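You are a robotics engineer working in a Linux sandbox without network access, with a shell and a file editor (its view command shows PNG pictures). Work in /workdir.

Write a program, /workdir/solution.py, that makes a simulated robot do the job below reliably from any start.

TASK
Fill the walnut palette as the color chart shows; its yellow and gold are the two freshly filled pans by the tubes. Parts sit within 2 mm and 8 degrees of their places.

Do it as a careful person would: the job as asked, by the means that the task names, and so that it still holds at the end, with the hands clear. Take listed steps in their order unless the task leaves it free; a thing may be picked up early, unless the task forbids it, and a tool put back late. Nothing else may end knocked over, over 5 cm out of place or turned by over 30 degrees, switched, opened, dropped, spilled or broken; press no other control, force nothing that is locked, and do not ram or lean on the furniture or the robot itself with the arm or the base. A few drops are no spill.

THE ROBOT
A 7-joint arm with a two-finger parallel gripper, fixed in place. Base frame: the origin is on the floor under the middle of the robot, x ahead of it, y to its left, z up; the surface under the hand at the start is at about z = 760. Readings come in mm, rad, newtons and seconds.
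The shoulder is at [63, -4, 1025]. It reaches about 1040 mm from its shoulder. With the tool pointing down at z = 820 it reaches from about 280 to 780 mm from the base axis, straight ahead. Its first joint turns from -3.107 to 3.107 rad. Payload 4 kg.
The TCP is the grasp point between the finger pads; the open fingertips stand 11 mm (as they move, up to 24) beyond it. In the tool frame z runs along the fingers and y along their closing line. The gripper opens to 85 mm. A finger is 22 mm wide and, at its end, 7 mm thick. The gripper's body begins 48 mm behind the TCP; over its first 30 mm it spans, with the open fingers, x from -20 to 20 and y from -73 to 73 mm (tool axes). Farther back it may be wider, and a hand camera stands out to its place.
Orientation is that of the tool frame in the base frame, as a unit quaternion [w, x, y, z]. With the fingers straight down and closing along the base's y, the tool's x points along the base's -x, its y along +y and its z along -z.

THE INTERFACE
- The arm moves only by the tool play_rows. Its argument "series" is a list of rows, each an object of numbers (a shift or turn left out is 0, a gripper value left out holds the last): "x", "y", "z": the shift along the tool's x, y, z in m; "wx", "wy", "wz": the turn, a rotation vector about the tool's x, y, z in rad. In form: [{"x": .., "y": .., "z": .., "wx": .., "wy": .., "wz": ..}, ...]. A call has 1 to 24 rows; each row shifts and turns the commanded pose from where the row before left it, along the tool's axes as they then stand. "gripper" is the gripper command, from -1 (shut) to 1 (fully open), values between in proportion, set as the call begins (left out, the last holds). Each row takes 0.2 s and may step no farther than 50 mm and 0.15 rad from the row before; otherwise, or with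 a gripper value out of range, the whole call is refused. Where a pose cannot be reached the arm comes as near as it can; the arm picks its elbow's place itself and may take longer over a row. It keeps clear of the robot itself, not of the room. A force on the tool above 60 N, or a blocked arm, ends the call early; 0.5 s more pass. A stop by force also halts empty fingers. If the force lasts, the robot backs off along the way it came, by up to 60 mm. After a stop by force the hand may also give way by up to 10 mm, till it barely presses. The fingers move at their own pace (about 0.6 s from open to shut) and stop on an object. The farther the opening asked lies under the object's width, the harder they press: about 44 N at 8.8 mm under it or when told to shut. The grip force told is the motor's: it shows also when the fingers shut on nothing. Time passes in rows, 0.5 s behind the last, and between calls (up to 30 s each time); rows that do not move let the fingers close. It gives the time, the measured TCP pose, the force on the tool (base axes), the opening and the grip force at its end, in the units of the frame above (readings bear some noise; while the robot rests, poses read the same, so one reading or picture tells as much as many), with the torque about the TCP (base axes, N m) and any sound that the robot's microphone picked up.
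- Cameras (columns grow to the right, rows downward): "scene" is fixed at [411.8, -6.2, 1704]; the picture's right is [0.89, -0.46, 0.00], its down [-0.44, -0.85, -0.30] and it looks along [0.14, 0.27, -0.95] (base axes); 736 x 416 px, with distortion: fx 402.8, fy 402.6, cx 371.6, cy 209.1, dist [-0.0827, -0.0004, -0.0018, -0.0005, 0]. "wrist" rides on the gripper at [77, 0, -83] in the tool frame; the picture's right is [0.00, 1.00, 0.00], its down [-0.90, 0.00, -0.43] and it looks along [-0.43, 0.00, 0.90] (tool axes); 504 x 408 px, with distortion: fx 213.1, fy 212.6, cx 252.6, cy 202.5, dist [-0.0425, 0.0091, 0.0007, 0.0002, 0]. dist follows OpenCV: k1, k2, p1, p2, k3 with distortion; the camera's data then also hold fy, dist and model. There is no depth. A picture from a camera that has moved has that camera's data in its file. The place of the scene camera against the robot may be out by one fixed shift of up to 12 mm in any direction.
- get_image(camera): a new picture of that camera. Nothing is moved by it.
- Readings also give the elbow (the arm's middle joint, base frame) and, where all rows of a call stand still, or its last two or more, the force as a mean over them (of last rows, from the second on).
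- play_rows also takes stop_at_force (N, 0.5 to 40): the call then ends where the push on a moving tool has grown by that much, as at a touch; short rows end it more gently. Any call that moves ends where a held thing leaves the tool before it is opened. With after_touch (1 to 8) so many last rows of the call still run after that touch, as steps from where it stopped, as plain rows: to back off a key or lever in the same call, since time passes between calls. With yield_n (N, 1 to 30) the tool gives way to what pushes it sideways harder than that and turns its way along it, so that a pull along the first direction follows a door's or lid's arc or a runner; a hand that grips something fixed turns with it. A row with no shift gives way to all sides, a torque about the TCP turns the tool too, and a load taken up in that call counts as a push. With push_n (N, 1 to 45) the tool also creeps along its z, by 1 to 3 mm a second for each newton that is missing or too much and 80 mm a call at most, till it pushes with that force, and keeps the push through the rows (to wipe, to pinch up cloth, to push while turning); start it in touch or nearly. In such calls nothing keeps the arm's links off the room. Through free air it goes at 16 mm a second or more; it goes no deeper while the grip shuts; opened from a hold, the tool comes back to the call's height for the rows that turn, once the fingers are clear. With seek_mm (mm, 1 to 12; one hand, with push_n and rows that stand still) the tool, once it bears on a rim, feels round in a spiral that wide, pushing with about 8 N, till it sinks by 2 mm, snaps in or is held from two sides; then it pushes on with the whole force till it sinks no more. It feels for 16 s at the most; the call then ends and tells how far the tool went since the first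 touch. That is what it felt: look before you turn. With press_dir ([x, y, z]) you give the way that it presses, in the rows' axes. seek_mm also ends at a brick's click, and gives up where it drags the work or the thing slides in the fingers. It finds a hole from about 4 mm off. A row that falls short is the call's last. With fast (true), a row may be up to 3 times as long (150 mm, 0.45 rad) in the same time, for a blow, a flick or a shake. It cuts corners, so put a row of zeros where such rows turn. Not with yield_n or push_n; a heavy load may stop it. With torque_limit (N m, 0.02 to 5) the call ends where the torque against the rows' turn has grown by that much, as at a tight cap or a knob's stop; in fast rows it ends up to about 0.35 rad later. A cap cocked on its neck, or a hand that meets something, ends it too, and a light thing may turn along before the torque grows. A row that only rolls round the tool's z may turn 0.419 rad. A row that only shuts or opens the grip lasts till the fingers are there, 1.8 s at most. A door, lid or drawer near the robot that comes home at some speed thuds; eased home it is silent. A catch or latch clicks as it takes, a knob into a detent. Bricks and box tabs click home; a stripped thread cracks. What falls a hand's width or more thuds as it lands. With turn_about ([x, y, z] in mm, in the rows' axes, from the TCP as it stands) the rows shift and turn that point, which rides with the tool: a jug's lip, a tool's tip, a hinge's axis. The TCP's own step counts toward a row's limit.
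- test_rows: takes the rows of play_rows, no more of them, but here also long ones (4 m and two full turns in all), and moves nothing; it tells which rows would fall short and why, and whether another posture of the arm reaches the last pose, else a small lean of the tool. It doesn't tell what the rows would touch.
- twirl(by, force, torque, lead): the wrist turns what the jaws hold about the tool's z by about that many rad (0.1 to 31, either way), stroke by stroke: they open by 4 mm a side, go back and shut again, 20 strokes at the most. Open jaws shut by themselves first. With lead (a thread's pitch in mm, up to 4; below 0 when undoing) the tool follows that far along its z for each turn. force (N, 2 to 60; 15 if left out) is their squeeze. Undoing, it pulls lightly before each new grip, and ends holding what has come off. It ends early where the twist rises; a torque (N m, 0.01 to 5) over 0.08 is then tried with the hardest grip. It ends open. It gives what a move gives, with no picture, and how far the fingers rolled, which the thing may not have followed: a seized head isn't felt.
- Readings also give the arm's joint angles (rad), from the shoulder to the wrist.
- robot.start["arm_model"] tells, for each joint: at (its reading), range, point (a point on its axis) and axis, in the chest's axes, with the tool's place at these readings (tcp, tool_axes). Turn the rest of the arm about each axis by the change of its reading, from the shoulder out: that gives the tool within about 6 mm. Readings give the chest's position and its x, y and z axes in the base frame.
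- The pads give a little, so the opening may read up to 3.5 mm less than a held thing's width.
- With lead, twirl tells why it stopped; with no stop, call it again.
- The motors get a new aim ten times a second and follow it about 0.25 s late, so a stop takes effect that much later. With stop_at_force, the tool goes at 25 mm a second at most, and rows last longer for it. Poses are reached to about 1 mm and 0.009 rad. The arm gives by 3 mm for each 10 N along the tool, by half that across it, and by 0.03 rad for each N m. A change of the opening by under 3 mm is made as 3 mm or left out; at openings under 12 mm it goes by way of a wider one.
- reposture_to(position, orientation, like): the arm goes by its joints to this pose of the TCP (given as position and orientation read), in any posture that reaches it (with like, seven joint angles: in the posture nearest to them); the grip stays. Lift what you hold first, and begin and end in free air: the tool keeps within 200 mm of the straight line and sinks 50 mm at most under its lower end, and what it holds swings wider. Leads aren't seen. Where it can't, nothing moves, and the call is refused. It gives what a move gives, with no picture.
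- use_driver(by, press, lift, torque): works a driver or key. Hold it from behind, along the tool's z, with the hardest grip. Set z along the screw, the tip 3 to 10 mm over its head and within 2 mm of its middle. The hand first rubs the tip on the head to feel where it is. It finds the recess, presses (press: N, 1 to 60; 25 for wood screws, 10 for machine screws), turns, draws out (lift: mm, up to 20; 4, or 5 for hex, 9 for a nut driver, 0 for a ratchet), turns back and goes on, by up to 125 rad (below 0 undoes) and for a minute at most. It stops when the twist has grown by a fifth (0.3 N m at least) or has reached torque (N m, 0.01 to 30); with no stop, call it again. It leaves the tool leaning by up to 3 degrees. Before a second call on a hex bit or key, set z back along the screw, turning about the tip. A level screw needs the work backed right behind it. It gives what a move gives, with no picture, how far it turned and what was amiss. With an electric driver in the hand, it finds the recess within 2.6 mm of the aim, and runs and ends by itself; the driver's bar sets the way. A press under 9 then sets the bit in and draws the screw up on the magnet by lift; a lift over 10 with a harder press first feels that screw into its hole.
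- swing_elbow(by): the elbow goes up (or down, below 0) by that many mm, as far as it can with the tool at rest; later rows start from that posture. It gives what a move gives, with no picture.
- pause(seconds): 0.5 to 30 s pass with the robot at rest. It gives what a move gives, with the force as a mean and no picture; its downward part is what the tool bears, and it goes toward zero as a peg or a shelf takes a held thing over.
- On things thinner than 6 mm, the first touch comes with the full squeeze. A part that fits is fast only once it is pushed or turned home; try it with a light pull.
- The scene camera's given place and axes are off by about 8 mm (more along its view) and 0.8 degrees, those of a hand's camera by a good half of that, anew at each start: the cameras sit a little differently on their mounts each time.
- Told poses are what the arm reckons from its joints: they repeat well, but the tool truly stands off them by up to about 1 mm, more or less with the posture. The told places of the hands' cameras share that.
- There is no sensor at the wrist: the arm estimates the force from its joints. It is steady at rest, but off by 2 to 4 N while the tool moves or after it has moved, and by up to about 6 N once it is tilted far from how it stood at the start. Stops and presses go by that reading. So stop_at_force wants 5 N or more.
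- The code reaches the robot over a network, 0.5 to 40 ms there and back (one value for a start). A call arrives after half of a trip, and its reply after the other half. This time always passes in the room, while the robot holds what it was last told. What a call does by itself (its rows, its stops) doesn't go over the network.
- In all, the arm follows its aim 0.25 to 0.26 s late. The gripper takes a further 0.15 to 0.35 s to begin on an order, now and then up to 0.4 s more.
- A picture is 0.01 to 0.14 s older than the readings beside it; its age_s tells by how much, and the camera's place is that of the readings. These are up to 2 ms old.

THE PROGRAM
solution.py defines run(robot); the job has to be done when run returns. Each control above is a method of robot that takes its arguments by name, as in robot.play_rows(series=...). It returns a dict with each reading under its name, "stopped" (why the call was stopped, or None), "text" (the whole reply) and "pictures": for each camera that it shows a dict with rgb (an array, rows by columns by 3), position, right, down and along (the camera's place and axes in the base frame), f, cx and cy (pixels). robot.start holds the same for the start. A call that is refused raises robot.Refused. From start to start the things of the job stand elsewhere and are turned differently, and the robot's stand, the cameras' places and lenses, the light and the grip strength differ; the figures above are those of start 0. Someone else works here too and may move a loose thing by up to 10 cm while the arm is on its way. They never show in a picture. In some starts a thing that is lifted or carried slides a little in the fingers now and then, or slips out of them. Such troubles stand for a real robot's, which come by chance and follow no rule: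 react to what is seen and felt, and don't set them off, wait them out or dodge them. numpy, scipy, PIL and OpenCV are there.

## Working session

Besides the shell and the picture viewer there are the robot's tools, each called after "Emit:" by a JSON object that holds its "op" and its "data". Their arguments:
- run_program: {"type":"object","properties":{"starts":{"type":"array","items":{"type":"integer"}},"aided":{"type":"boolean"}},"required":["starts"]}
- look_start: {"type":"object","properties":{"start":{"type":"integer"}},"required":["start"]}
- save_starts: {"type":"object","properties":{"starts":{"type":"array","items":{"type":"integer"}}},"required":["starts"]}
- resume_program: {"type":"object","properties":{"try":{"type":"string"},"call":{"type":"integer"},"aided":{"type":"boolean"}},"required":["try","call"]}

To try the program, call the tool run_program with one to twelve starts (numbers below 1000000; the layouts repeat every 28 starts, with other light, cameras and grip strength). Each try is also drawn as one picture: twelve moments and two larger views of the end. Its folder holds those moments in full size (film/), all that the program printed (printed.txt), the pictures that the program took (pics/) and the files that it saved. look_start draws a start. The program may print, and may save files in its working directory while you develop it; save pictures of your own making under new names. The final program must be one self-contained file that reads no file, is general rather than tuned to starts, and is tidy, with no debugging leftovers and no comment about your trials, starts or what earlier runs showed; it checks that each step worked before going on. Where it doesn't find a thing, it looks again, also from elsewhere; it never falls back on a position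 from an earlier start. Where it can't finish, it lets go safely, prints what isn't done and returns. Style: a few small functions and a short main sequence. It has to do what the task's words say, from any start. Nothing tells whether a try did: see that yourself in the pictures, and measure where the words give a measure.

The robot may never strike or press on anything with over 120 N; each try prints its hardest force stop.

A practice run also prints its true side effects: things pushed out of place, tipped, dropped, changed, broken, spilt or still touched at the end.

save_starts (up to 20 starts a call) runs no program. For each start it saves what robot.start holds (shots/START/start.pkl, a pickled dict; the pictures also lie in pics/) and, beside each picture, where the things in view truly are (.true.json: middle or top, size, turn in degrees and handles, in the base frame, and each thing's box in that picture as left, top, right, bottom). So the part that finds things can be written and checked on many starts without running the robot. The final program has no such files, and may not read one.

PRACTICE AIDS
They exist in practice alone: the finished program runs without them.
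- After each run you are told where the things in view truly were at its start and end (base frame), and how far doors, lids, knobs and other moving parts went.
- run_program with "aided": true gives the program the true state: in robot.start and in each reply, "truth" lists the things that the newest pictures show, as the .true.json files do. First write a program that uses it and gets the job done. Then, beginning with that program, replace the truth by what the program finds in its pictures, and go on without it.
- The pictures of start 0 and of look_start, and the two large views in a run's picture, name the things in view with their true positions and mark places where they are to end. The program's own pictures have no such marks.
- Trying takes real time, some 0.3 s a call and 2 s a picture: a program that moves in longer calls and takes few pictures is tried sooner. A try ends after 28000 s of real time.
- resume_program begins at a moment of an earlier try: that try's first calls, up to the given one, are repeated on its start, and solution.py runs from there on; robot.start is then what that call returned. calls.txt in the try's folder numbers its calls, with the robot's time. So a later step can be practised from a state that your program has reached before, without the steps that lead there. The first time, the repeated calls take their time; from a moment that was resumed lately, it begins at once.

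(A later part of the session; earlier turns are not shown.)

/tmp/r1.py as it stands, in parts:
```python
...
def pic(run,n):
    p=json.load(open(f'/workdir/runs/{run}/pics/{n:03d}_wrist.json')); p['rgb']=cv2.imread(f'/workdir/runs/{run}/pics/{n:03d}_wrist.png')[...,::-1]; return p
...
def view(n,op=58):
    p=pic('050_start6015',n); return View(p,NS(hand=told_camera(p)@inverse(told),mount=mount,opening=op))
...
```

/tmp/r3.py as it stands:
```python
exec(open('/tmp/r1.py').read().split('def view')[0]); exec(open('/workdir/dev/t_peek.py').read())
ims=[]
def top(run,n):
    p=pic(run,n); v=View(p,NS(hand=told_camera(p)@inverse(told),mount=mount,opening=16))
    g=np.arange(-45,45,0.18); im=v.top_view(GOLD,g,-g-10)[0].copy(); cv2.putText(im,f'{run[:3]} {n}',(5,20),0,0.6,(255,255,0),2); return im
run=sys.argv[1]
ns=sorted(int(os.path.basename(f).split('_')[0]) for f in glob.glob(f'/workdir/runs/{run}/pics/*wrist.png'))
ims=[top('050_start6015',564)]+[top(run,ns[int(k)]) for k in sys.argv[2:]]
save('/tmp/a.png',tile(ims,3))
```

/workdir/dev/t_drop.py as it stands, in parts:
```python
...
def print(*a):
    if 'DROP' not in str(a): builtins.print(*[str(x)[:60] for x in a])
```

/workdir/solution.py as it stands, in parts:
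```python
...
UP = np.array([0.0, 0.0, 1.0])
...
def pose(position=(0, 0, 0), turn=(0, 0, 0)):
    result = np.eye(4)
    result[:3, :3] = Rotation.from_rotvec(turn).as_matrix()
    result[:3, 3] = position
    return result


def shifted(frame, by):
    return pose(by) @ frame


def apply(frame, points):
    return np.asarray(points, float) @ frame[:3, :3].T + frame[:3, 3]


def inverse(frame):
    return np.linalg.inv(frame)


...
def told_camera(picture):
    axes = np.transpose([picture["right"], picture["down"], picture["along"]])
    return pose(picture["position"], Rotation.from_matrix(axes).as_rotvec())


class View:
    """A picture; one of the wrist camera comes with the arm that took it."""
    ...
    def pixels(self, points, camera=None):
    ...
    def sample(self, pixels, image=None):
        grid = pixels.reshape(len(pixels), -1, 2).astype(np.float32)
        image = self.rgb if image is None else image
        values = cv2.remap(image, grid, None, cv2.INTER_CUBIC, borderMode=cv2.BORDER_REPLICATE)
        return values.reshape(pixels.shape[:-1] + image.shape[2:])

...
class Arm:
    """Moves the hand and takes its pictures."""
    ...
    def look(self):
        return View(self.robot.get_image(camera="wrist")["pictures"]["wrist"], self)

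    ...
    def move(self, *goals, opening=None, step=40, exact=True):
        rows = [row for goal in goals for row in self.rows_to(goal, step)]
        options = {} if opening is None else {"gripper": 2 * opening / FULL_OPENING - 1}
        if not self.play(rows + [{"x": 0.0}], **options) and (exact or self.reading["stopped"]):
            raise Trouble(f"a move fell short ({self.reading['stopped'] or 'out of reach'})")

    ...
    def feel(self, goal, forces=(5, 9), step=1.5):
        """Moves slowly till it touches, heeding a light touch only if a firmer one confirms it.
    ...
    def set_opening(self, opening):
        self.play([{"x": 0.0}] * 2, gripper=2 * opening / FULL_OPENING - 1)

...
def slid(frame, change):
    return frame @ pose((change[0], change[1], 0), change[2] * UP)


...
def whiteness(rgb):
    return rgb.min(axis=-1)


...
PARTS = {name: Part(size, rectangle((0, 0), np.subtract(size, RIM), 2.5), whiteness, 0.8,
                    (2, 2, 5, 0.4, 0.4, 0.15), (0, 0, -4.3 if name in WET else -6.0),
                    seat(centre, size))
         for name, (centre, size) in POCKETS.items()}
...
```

View /tmp/a.png

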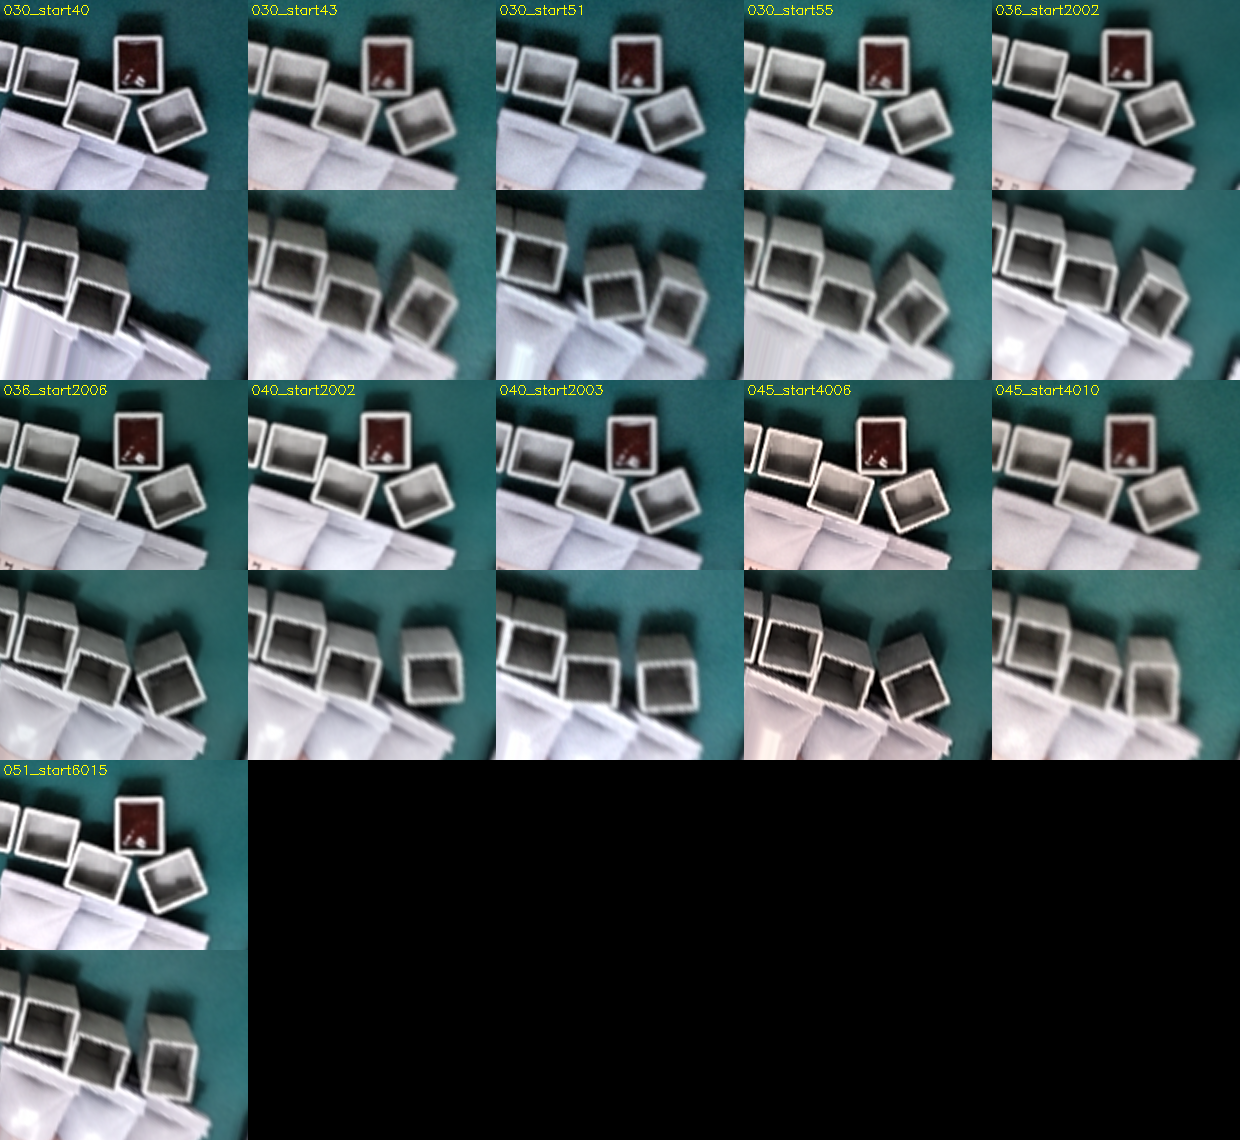

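```bash
cd /workdir; sed -i 's/g=np.arange(-45,45,0.18)/g=np.arange(-42,42,0.24)/; s/tile(ims,3)/tile(ims,4)/' /tmp/r3.py; python3 /tmp/r3.py 055_start6015 -8 -7 -6 -5 -4 -2 -1
```

```text
(no output)
```

View /tmp/a.png

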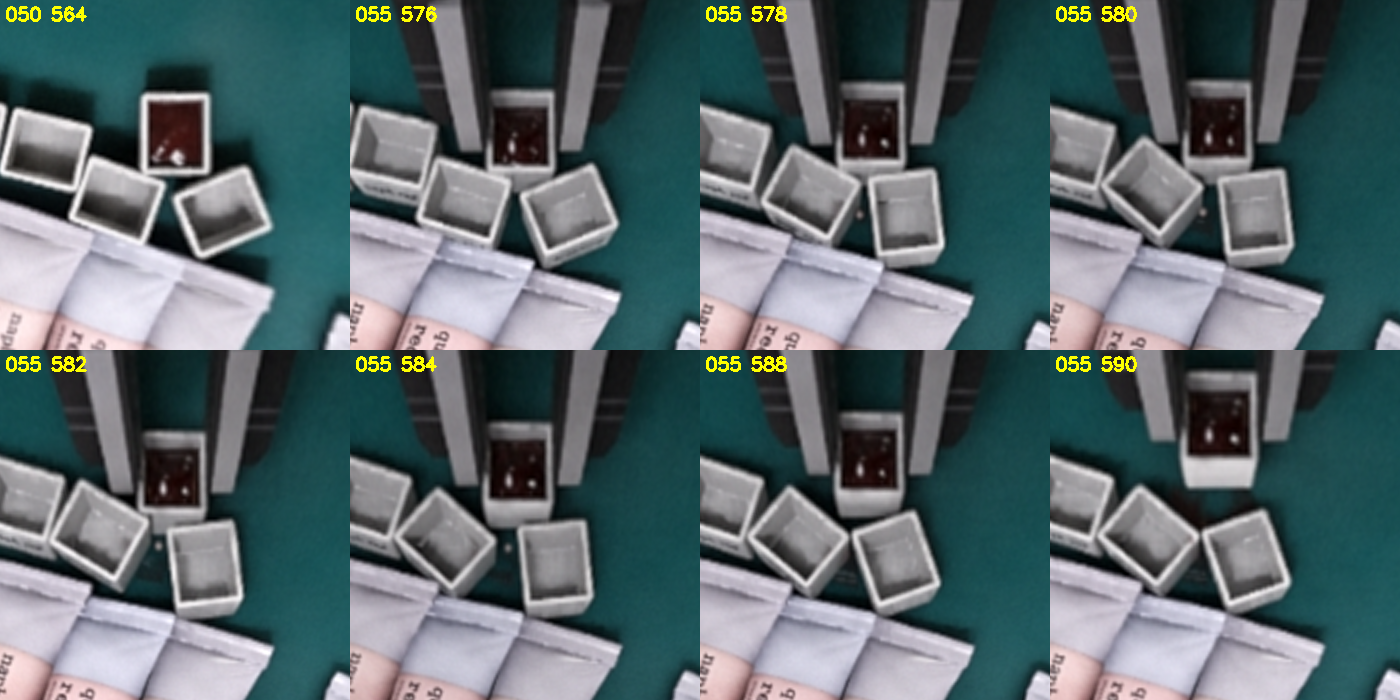

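```bash
cd /workdir/dev; cat > t_peek.py <<'EOF'


GOLD = pose((521.5, 395.6, 770), np.radians(147.1) * UP)
REF = [slid(GOLD, (x, y, np.radians(t))) for x, y, t in ((11.3, -19, 111.4), (-13.8, -16, 70.5))]
def empties(view):
    """shift and turn of the two loose empties, by template search"""
    out = []; white = whiteness(view.rgb); o = PARTS['gold'].outline
    for f in REF:
        best = (-1e9,)
        g = np.arange(-9, 9.1, 0.75); xy = np.stack([*np.meshgrid(g, g), np.zeros((len(g), len(g)))], -1).reshape(-1, 1, 3)
        for a in range(-90, 90, 3):
            r = pose(turn=np.radians(a) * UP)
            rim, outer = (view.sample(view.pixels(apply(f, xy + apply(r, o.points + k * o.normals))), white) for k in (0, 1.8))
            s = (np.minimum(rim, 220) - 0.5 * outer).mean(axis=1)
            if s.max() > best[0]: best = (s.max(), a, np.linalg.norm(xy[s.argmax()]))
        out.append(f'{best[1]:d}deg {best[2]:.0f}mm ({best[0]:.0f})')
    return out
def run(robot):
    arm = Arm.__new__(Arm); arm.robot, arm.reading = robot, robot.start; arm.aim = arm.hand
    arm.mount = np.array([[0.00457, -0.90208, -0.43155, 78.90712], [0.99995, 0.00805, -0.00626, -0.8431], [0.00912, -0.4315, 0.90207, -105.34847], [0.0, 0.0, 0.0, 1.0]])
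    home = arm.hand; back = -home[:3, 0] * (1, 1, 0); side = home[:3, 1] * (1, 1, 0)
    def at(b, u, s=0): return shifted(home, b * back + u * UP + s * side)
    def check(tag): print(tag, (inverse(home) @ arm.hand)[:3, 3].round(1), *empties(arm.look()))
    plan(arm, at, check)
EOF
cat > /tmp/r2.py <<'EOF'
exec(open('/tmp/r1.py').read().split('def view')[0]); exec(open('/workdir/dev/t_peek.py').read())
for n in (576,578,580,582,584,588,590):
    p=pic('055_start6015',n); print(empties(View(p,NS(hand=told_camera(p)@inverse(told),mount=mount,opening=16))))
EOF
python3 /tmp/r2.py; (cat p[0-9]_*.py dbg.py t_peek.py; cat <<'EOF'
def plan(arm, at, check):
    for s in (0, 0.5, -0.5):
        arm.set_opening(23); check('open')
        arm.move(at(0, 15), step=4); check('up')
        arm.feel(at(0, 0, s)); check('down')
        arm.set_opening(6); check('shut')
    arm.move(at(15, 15), step=25); check('away')
EOF
) > ../solution.py
```

```text
['0deg 1mm (169)', '0deg 1mm (153)']
['75deg 4mm (177)', '-9deg 2mm (166)']
['75deg 4mm (168)', '-21deg 5mm (150)']
['75deg 5mm (170)', '-9deg 6mm (153)']
['75deg 4mm (164)', '-24deg 6mm (158)']
['87deg 7mm (173)', '-21deg 5mm (168)']
['87deg 6mm (173)', '-21deg 5mm (174)']
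```

Emit:
{"op": "resume_program", "data": {"try": "050_start6015", "call": 523}}

```text
start 6015: the program ran to its end; ended at 731 s after 26 calls; force stops 0; side effects: pan gold is still touched; picture: runs/056_start6015/film.png
truly, at the start (base frame, mm): arylide yellow deep half pan middle [518.0, 342.0, 765.0], turned -8.0 degrees; quinacridone gold half pan middle [522.0, 395.0, 765.0], turned 57.0 degrees; scarlet half pan middle [609.0, 161.0, 771.0], turned 0.0 degrees; rose half pan middle [282.0, 360.0, 771.0], turned 42.0 degrees; violet half pan middle [649.0, 84.0, 771.0], turned 43.0 degrees; cobalt half pan middle [471.0, 78.0, 771.0], turned -123.0 degrees; olive half pan middle [315.0, 468.0, 770.0], turned -72.0 degrees; slate half pan middle [233.0, 234.0, 768.0], turned -76.0 degrees; lemon whole pan middle [614.0, 21.0, 771.0], turned 81.0 degrees; orange whole pan middle [310.0, 402.0, 771.0], turned 151.0 degrees; crimson whole pan middle [540.0, 102.0, 771.0], turned 48.0 degrees; prussian whole pan middle [250.0, 392.0, 771.0], turned 38.0 degrees; turquoise whole pan middle [541.0, 19.0, 771.0], turned -94.0 degrees; emerald whole pan middle [194.0, 308.0, 771.0], turned -58.0 degrees; chestnut whole pan middle [359.0, 373.0, 771.0], turned 36.0 degrees; black whole pan middle [572.0, 70.0, 771.0], turned 54.0 degrees
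truly, at the end (base frame, mm): quinacridone gold half pan middle [513.0, 382.0, 780.0], turned 57.0 degrees; scarlet half pan middle [436.0, 305.0, 782.0], turned -135.0 degrees; rose half pan middle [452.0, 290.0, 782.0], turned -135.0 degrees; violet half pan middle [468.0, 274.0, 782.0], turned 45.0 degrees; cobalt half pan middle [483.0, 258.0, 782.0], turned 45.0 degrees; olive half pan middle [499.0, 243.0, 782.0], turned 45.0 degrees; slate half pan middle [514.0, 227.0, 782.0], turned 44.0 degrees; lemon whole pan middle [376.0, 308.0, 782.0], turned 45.0 degrees; crimson whole pan middle [408.0, 276.0, 782.0], turned 44.0 degrees; prussian whole pan middle [423.0, 261.0, 782.0], turned -136.0 degrees; turquoise whole pan middle [440.0, 246.0, 782.0], turned -135.0 degrees; emerald whole pan middle [455.0, 230.0, 782.0], turned 45.0 degrees; chestnut whole pan middle [470.0, 214.0, 782.0], turned 45.0 degrees; black whole pan middle [486.0, 199.0, 782.0], turned -135.0 degrees; buff half pan middle [488.0, 158.0, 782.0], turned 45.0 degrees; mint half pan middle [504.0, 142.0, 782.0], turned -135.0 degrees
open [ 0. -0. -0.] 0deg 1mm (170) 3deg 1mm (155)
up [  0.9   0.4 -15. ] 0deg 1mm (161) 0deg 1mm (150)
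down [-0.6 -0.1  0.6] 0deg 1mm (167) 3deg 1mm (140)
shut [-0.7 -0.1  0.5] 0deg 1mm (170) 3deg 1mm (147)
open [-0.7 -0.1  0.5] 0deg 1mm (162) 3deg 1mm (141)
up [  0.2  -0.  -14.7] 0deg 1mm (169) 3deg 1mm (148)
down [-0.1  0.9  0.5] 0deg 1mm (170) 3deg 1mm (159)
shut [0.  0.9 0.1] 0deg 1mm (161) 3deg 1mm (139)
open [0.  0.9 0.1] 0deg 1mm (156) 3deg 1mm (135)
up [  0.3   0.3 -15.3] 0deg 1mm (165) 3deg 1mm (147)
down [ 0.4 -0.4  0.2] 3deg 1mm (166) 3deg 1mm (147)
shut [ 0.3 -0.3 -0. ] 0deg 1mm (163) 3deg 1mm (145)
away [-15.5  -0.8 -14.9] 3deg 1mm (177) 3deg 1mm (157)
```

```bash
cd /workdir/dev; (cat p[0-9]_*.py dbg.py t_peek.py; cat <<'EOF'
def plan(arm, at, check):
    for b in (6, 4, 3, 2, 1, 0.5, 0, 0):
        arm.move(at(15, 15), step=25); check('away')
        arm.move(at(10, 0.3), step=10); arm.move(at(b, 0), step=2); check(f'near {b}')
    arm.move(at(15, 15), step=25); check('away')
EOF
) > ../solution.py
```

```text
(no output)
```

Emit:
{"op": "resume_program", "data": {"try": "050_start6015", "call": 523}}

```text
start 6015: the program ran to its end; ended at 742 s after 42 calls; force stops 0; side effects: pan quinred tipped; pan quinred was pushed out of place; pan gold is still touched; picture: runs/057_start6015/film.png
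truly, at the start (base frame, mm): arylide yellow deep half pan middle [518.0, 342.0, 765.0], turned -8.0 degrees; quinacridone gold half pan middle [522.0, 395.0, 765.0], turned 57.0 degrees; scarlet half pan middle [609.0, 161.0, 771.0], turned 0.0 degrees; rose half pan middle [282.0, 360.0, 771.0], turned 42.0 degrees; violet half pan middle [649.0, 84.0, 771.0], turned 43.0 degrees; cobalt half pan middle [471.0, 78.0, 771.0], turned -123.0 degrees; olive half pan middle [315.0, 468.0, 770.0], turned -72.0 degrees; slate half pan middle [233.0, 234.0, 768.0], turned -76.0 degrees; lemon whole pan middle [614.0, 21.0, 771.0], turned 81.0 degrees; orange whole pan middle [310.0, 402.0, 771.0], turned 151.0 degrees; crimson whole pan middle [540.0, 102.0, 771.0], turned 48.0 degrees; prussian whole pan middle [250.0, 392.0, 771.0], turned 38.0 degrees; turquoise whole pan middle [541.0, 19.0, 771.0], turned -94.0 degrees; emerald whole pan middle [194.0, 308.0, 771.0], turned -58.0 degrees; chestnut whole pan middle [359.0, 373.0, 771.0], turned 36.0 degrees; black whole pan middle [572.0, 70.0, 771.0], turned 54.0 degrees
truly, at the end (base frame, mm): quinacridone gold half pan middle [513.0, 382.0, 781.0], turned 57.0 degrees; scarlet half pan middle [436.0, 305.0, 782.0], turned -135.0 degrees; rose half pan middle [452.0, 290.0, 782.0], turned -135.0 degrees; violet half pan middle [468.0, 274.0, 782.0], turned 45.0 degrees; cobalt half pan middle [483.0, 258.0, 782.0], turned 45.0 degrees; olive half pan middle [499.0, 243.0, 782.0], turned 45.0 degrees; slate half pan middle [514.0, 227.0, 782.0], turned 44.0 degrees; lemon whole pan middle [376.0, 308.0, 782.0], turned 45.0 degrees; crimson whole pan middle [408.0, 276.0, 782.0], turned 44.0 degrees; prussian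 whole pan middle [423.0, 261.0, 782.0], turned -136.0 degrees; turquoise whole pan middle [440.0, 246.0, 782.0], turned -135.0 degrees; emerald whole pan middle [455.0, 230.0, 782.0], turned 45.0 degrees; chestnut whole pan middle [470.0, 214.0, 782.0], turned 45.0 degrees; black whole pan middle [486.0, 199.0, 782.0], turned -135.0 degrees; buff half pan middle [488.0, 158.0, 782.0], turned 45.0 degrees; mint half pan middle [504.0, 142.0, 782.0], turned -135.0 degrees
away [-14.7  -0.3 -14.6] -57deg 9mm (178) -3deg 2mm (182)
near 6 [-5.4  0.   0.1] -60deg 9mm (180) -3deg 2mm (179)
away [-15.3  -0.1 -15. ] -60deg 9mm (168) -3deg 2mm (175)
near 4 [-4.2  0.8  0.1] -60deg 8mm (164) -3deg 2mm (166)
away [-15.6  -0.9 -14.7] -57deg 9mm (179) -3deg 2mm (177)
near 3 [-3.7  0.2 -0.2] -60deg 9mm (176) -3deg 2mm (173)
away [-14.    0.  -15.3] -57deg 9mm (173) -3deg 2mm (177)
near 2 [-2.5 -0.2  0.2] -57deg 8mm (162) -3deg 2mm (161)
away [-14.7   0.4 -14.8] -60deg 9mm (170) -3deg 2mm (179)
near 1 [-1.4 -0.   0.2] -57deg 9mm (178) 3deg 2mm (160)
away [-14.5   0.4 -14.9] -57deg 9mm (184) 51deg 5mm (122)
near 0.5 [-0.2 -0.3 -0.1] -57deg 9mm (162) 42deg 8mm (103)
away [-14.9  -0.  -15.1] -60deg 8mm (179) 48deg 5mm (122)
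near 0 [-0.2 -0.2  0.2] -57deg 9mm (162) 51deg 7mm (106)
away [-14.9   0.3 -15. ] -60deg 8mm (180) 45deg 6mm (121)
near 0 [-0.3  0.3 -0.2] -60deg 9mm (171) 42deg 9mm (116)
away [-15.2  -0.1 -15.5] -60deg 8mm (178) 45deg 6mm (119)
```

```bash
cd /workdir/dev; cat >> t_peek.py <<'EOF'
def regrip(arm, at, check, s):
    arm.set_opening(23)
    for _ in range(6):
        arm.move(at(0, 0, s), step=2)
        miss = (inverse(at(0, 0, s)) @ arm.hand)[:3, 3]
        if abs(miss[1]) < 0.25 and abs(miss).max() < 0.8: break
        arm.move(at(0, 2, s), step=2)
    arm.set_opening(6); check(f'shut {s}')
def leave(arm, at, check):
    arm.move(shifted(arm.hand, (at(3, 0.5) - at(0, 0))[:3, 3]), step=1); arm.move(shifted(arm.hand, 15 * UP), step=12); check('away')
EOF
(cat p[0-9]_*.py dbg.py t_peek.py; cat <<'EOF'
def plan(arm, at, check):
    regrip(arm, at, check, -1); leave(arm, at, check)
EOF
) > ../solution.py
```

```text
(no output)
```

Emit:
{"op": "resume_program", "data": {"try": "050_start6015", "call": 523}}

```text
start 6015: the program ran to its end; ended at 713 s after 7 calls; force stops 0; side effects: pan gold is still touched; picture: runs/058_start6015/film.png
truly, at the start (base frame, mm): arylide yellow deep half pan middle [518.0, 342.0, 765.0], turned -8.0 degrees; quinacridone gold half pan middle [522.0, 395.0, 765.0], turned 57.0 degrees; scarlet half pan middle [609.0, 161.0, 771.0], turned 0.0 degrees; rose half pan middle [282.0, 360.0, 771.0], turned 42.0 degrees; violet half pan middle [649.0, 84.0, 771.0], turned 43.0 degrees; cobalt half pan middle [471.0, 78.0, 771.0], turned -123.0 degrees; olive half pan middle [315.0, 468.0, 770.0], turned -72.0 degrees; slate half pan middle [233.0, 234.0, 768.0], turned -76.0 degrees; lemon whole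 pan middle [614.0, 21.0, 771.0], turned 81.0 degrees; orange whole pan middle [310.0, 402.0, 771.0], turned 151.0 degrees; crimson whole pan middle [540.0, 102.0, 771.0], turned 48.0 degrees; prussian whole pan middle [250.0, 392.0, 771.0], turned 38.0 degrees; turquoise whole pan middle [541.0, 19.0, 771.0], turned -94.0 degrees; emerald whole pan middle [194.0, 308.0, 771.0], turned -58.0 degrees; chestnut whole pan middle [359.0, 373.0, 771.0], turned 36.0 degrees; black whole pan middle [572.0, 70.0, 771.0], turned 54.0 degrees
truly, at the end (base frame, mm): quinacridone gold half pan middle [519.0, 392.0, 780.0], turned 57.0 degrees; scarlet half pan middle [436.0, 305.0, 782.0], turned -135.0 degrees; rose half pan middle [452.0, 290.0, 782.0], turned -135.0 degrees; violet half pan middle [468.0, 274.0, 782.0], turned 45.0 degrees; cobalt half pan middle [483.0, 258.0, 782.0], turned 45.0 degrees; olive half pan middle [499.0, 243.0, 782.0], turned 45.0 degrees; slate half pan middle [514.0, 227.0, 782.0], turned 44.0 degrees; lemon whole pan middle [376.0, 308.0, 782.0], turned 45.0 degrees; crimson whole pan middle [408.0, 276.0, 782.0], turned 44.0 degrees; prussian whole pan middle [423.0, 261.0, 782.0], turned -136.0 degrees; turquoise whole pan middle [440.0, 246.0, 782.0], turned -135.0 degrees; emerald whole pan middle [455.0, 230.0, 782.0], turned 45.0 degrees; chestnut whole pan middle [470.0, 214.0, 782.0], turned 45.0 degrees; black whole pan middle [486.0, 199.0, 782.0], turned -135.0 degrees; buff half pan middle [488.0, 158.0, 782.0], turned 45.0 degrees; mint half pan middle [504.0, 142.0, 782.0], turned -135.0 degrees
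shut -1 [ 0.4 -1.  -0. ] 0deg 1mm (157) 3deg 1mm (146)
away [ -3.   -0.8 -15.1] 0deg 1mm (169) 3deg 1mm (154)
```

```bash
cd /workdir/dev; (cat p[0-9]_*.py dbg.py t_peek.py; cat <<'EOF'
def plan(arm, at, check):
    regrip(arm, at, check, -2); leave(arm, at, check)
    for s in (-2, -2.5, -3, -3.5, -4, -4.5):
        arm.move(at(5, 0.5, s), step=10); arm.move(at(0.3, 0.2, s), step=1.5); check(f'near {s}'); leave(arm, at, check)
EOF
) > ../solution.py
```

```text
(no output)
```

Emit:
{"op": "resume_program", "data": {"try": "050_start6015", "call": 523}}

```text
start 6015: the program ran to its end; ended at 748 s after 43 calls; force stops 0; side effects: pan gold is still touched; picture: runs/059_start6015/film.png
truly, at the start (base frame, mm): arylide yellow deep half pan middle [518.0, 342.0, 765.0], turned -8.0 degrees; quinacridone gold half pan middle [522.0, 395.0, 765.0], turned 57.0 degrees; scarlet half pan middle [609.0, 161.0, 771.0], turned 0.0 degrees; rose half pan middle [282.0, 360.0, 771.0], turned 42.0 degrees; violet half pan middle [649.0, 84.0, 771.0], turned 43.0 degrees; cobalt half pan middle [471.0, 78.0, 771.0], turned -123.0 degrees; olive half pan middle [315.0, 468.0, 770.0], turned -72.0 degrees; slate half pan middle [233.0, 234.0, 768.0], turned -76.0 degrees; lemon whole pan middle [614.0, 21.0, 771.0], turned 81.0 degrees; orange whole pan middle [310.0, 402.0, 771.0], turned 151.0 degrees; crimson whole pan middle [540.0, 102.0, 771.0], turned 48.0 degrees; prussian whole pan middle [250.0, 392.0, 771.0], turned 38.0 degrees; turquoise whole pan middle [541.0, 19.0, 771.0], turned -94.0 degrees; emerald whole pan middle [194.0, 308.0, 771.0], turned -58.0 degrees; chestnut whole pan middle [359.0, 373.0, 771.0], turned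 36.0 degrees; black whole pan middle [572.0, 70.0, 771.0], turned 54.0 degrees
truly, at the end (base frame, mm): quinacridone gold half pan middle [517.0, 395.0, 782.0], turned 58.0 degrees; scarlet half pan middle [436.0, 305.0, 782.0], turned -135.0 degrees; rose half pan middle [452.0, 290.0, 782.0], turned -135.0 degrees; violet half pan middle [468.0, 274.0, 782.0], turned 45.0 degrees; cobalt half pan middle [483.0, 258.0, 782.0], turned 45.0 degrees; olive half pan middle [499.0, 243.0, 782.0], turned 45.0 degrees; slate half pan middle [514.0, 227.0, 782.0], turned 44.0 degrees; lemon whole pan middle [376.0, 308.0, 782.0], turned 45.0 degrees; crimson whole pan middle [408.0, 276.0, 782.0], turned 44.0 degrees; prussian whole pan middle [423.0, 261.0, 782.0], turned -136.0 degrees; turquoise whole pan middle [440.0, 246.0, 782.0], turned -135.0 degrees; emerald whole pan middle [455.0, 230.0, 782.0], turned 45.0 degrees; chestnut whole pan middle [470.0, 214.0, 782.0], turned 45.0 degrees; black whole pan middle [486.0, 199.0, 782.0], turned -135.0 degrees; buff half pan middle [488.0, 158.0, 782.0], turned 45.0 degrees; mint half pan middle [504.0, 142.0, 782.0], turned -135.0 degrees
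shut -2 [ 0.6 -2.  -0. ] 0deg 1mm (155) 3deg 2mm (143)
away [ -3.2  -1.8 -15.8] 0deg 1mm (171) 3deg 1mm (148)
near -2 [ 0.2 -1.5 -0.1] 0deg 1mm (153) 3deg 2mm (148)
away [ -3.4  -2.2 -15.6] 0deg 1mm (173) 3deg 1mm (153)
near -2.5 [ 0.2 -1.9 -0.1] 0deg 1mm (156) 3deg 2mm (148)
away [ -2.6  -1.8 -16.5] 0deg 1mm (164) 3deg 1mm (148)
near -3 [-0.3 -2.5  0.1] 0deg 1mm (158) 3deg 2mm (153)
away [ -3.3  -2.8 -16. ] 0deg 1mm (180) 3deg 2mm (161)
near -3.5 [ 0.2 -3.5  0.2] 0deg 1mm (145) 3deg 2mm (147)
away [ -3.3  -3.7 -15.9] 0deg 1mm (172) 3deg 2mm (153)
near -4 [-0.  -3.6 -0.8] 0deg 1mm (167) 3deg 2mm (163)
away [ -2.6  -3.5 -16.5] 0deg 1mm (167) 3deg 2mm (158)
near -4.5 [-0.  -4.6 -0.5] 0deg 1mm (168) 3deg 2mm (159)
away [ -3.2  -4.7 -16.6] 0deg 1mm (179) 3deg 2mm (158)
```

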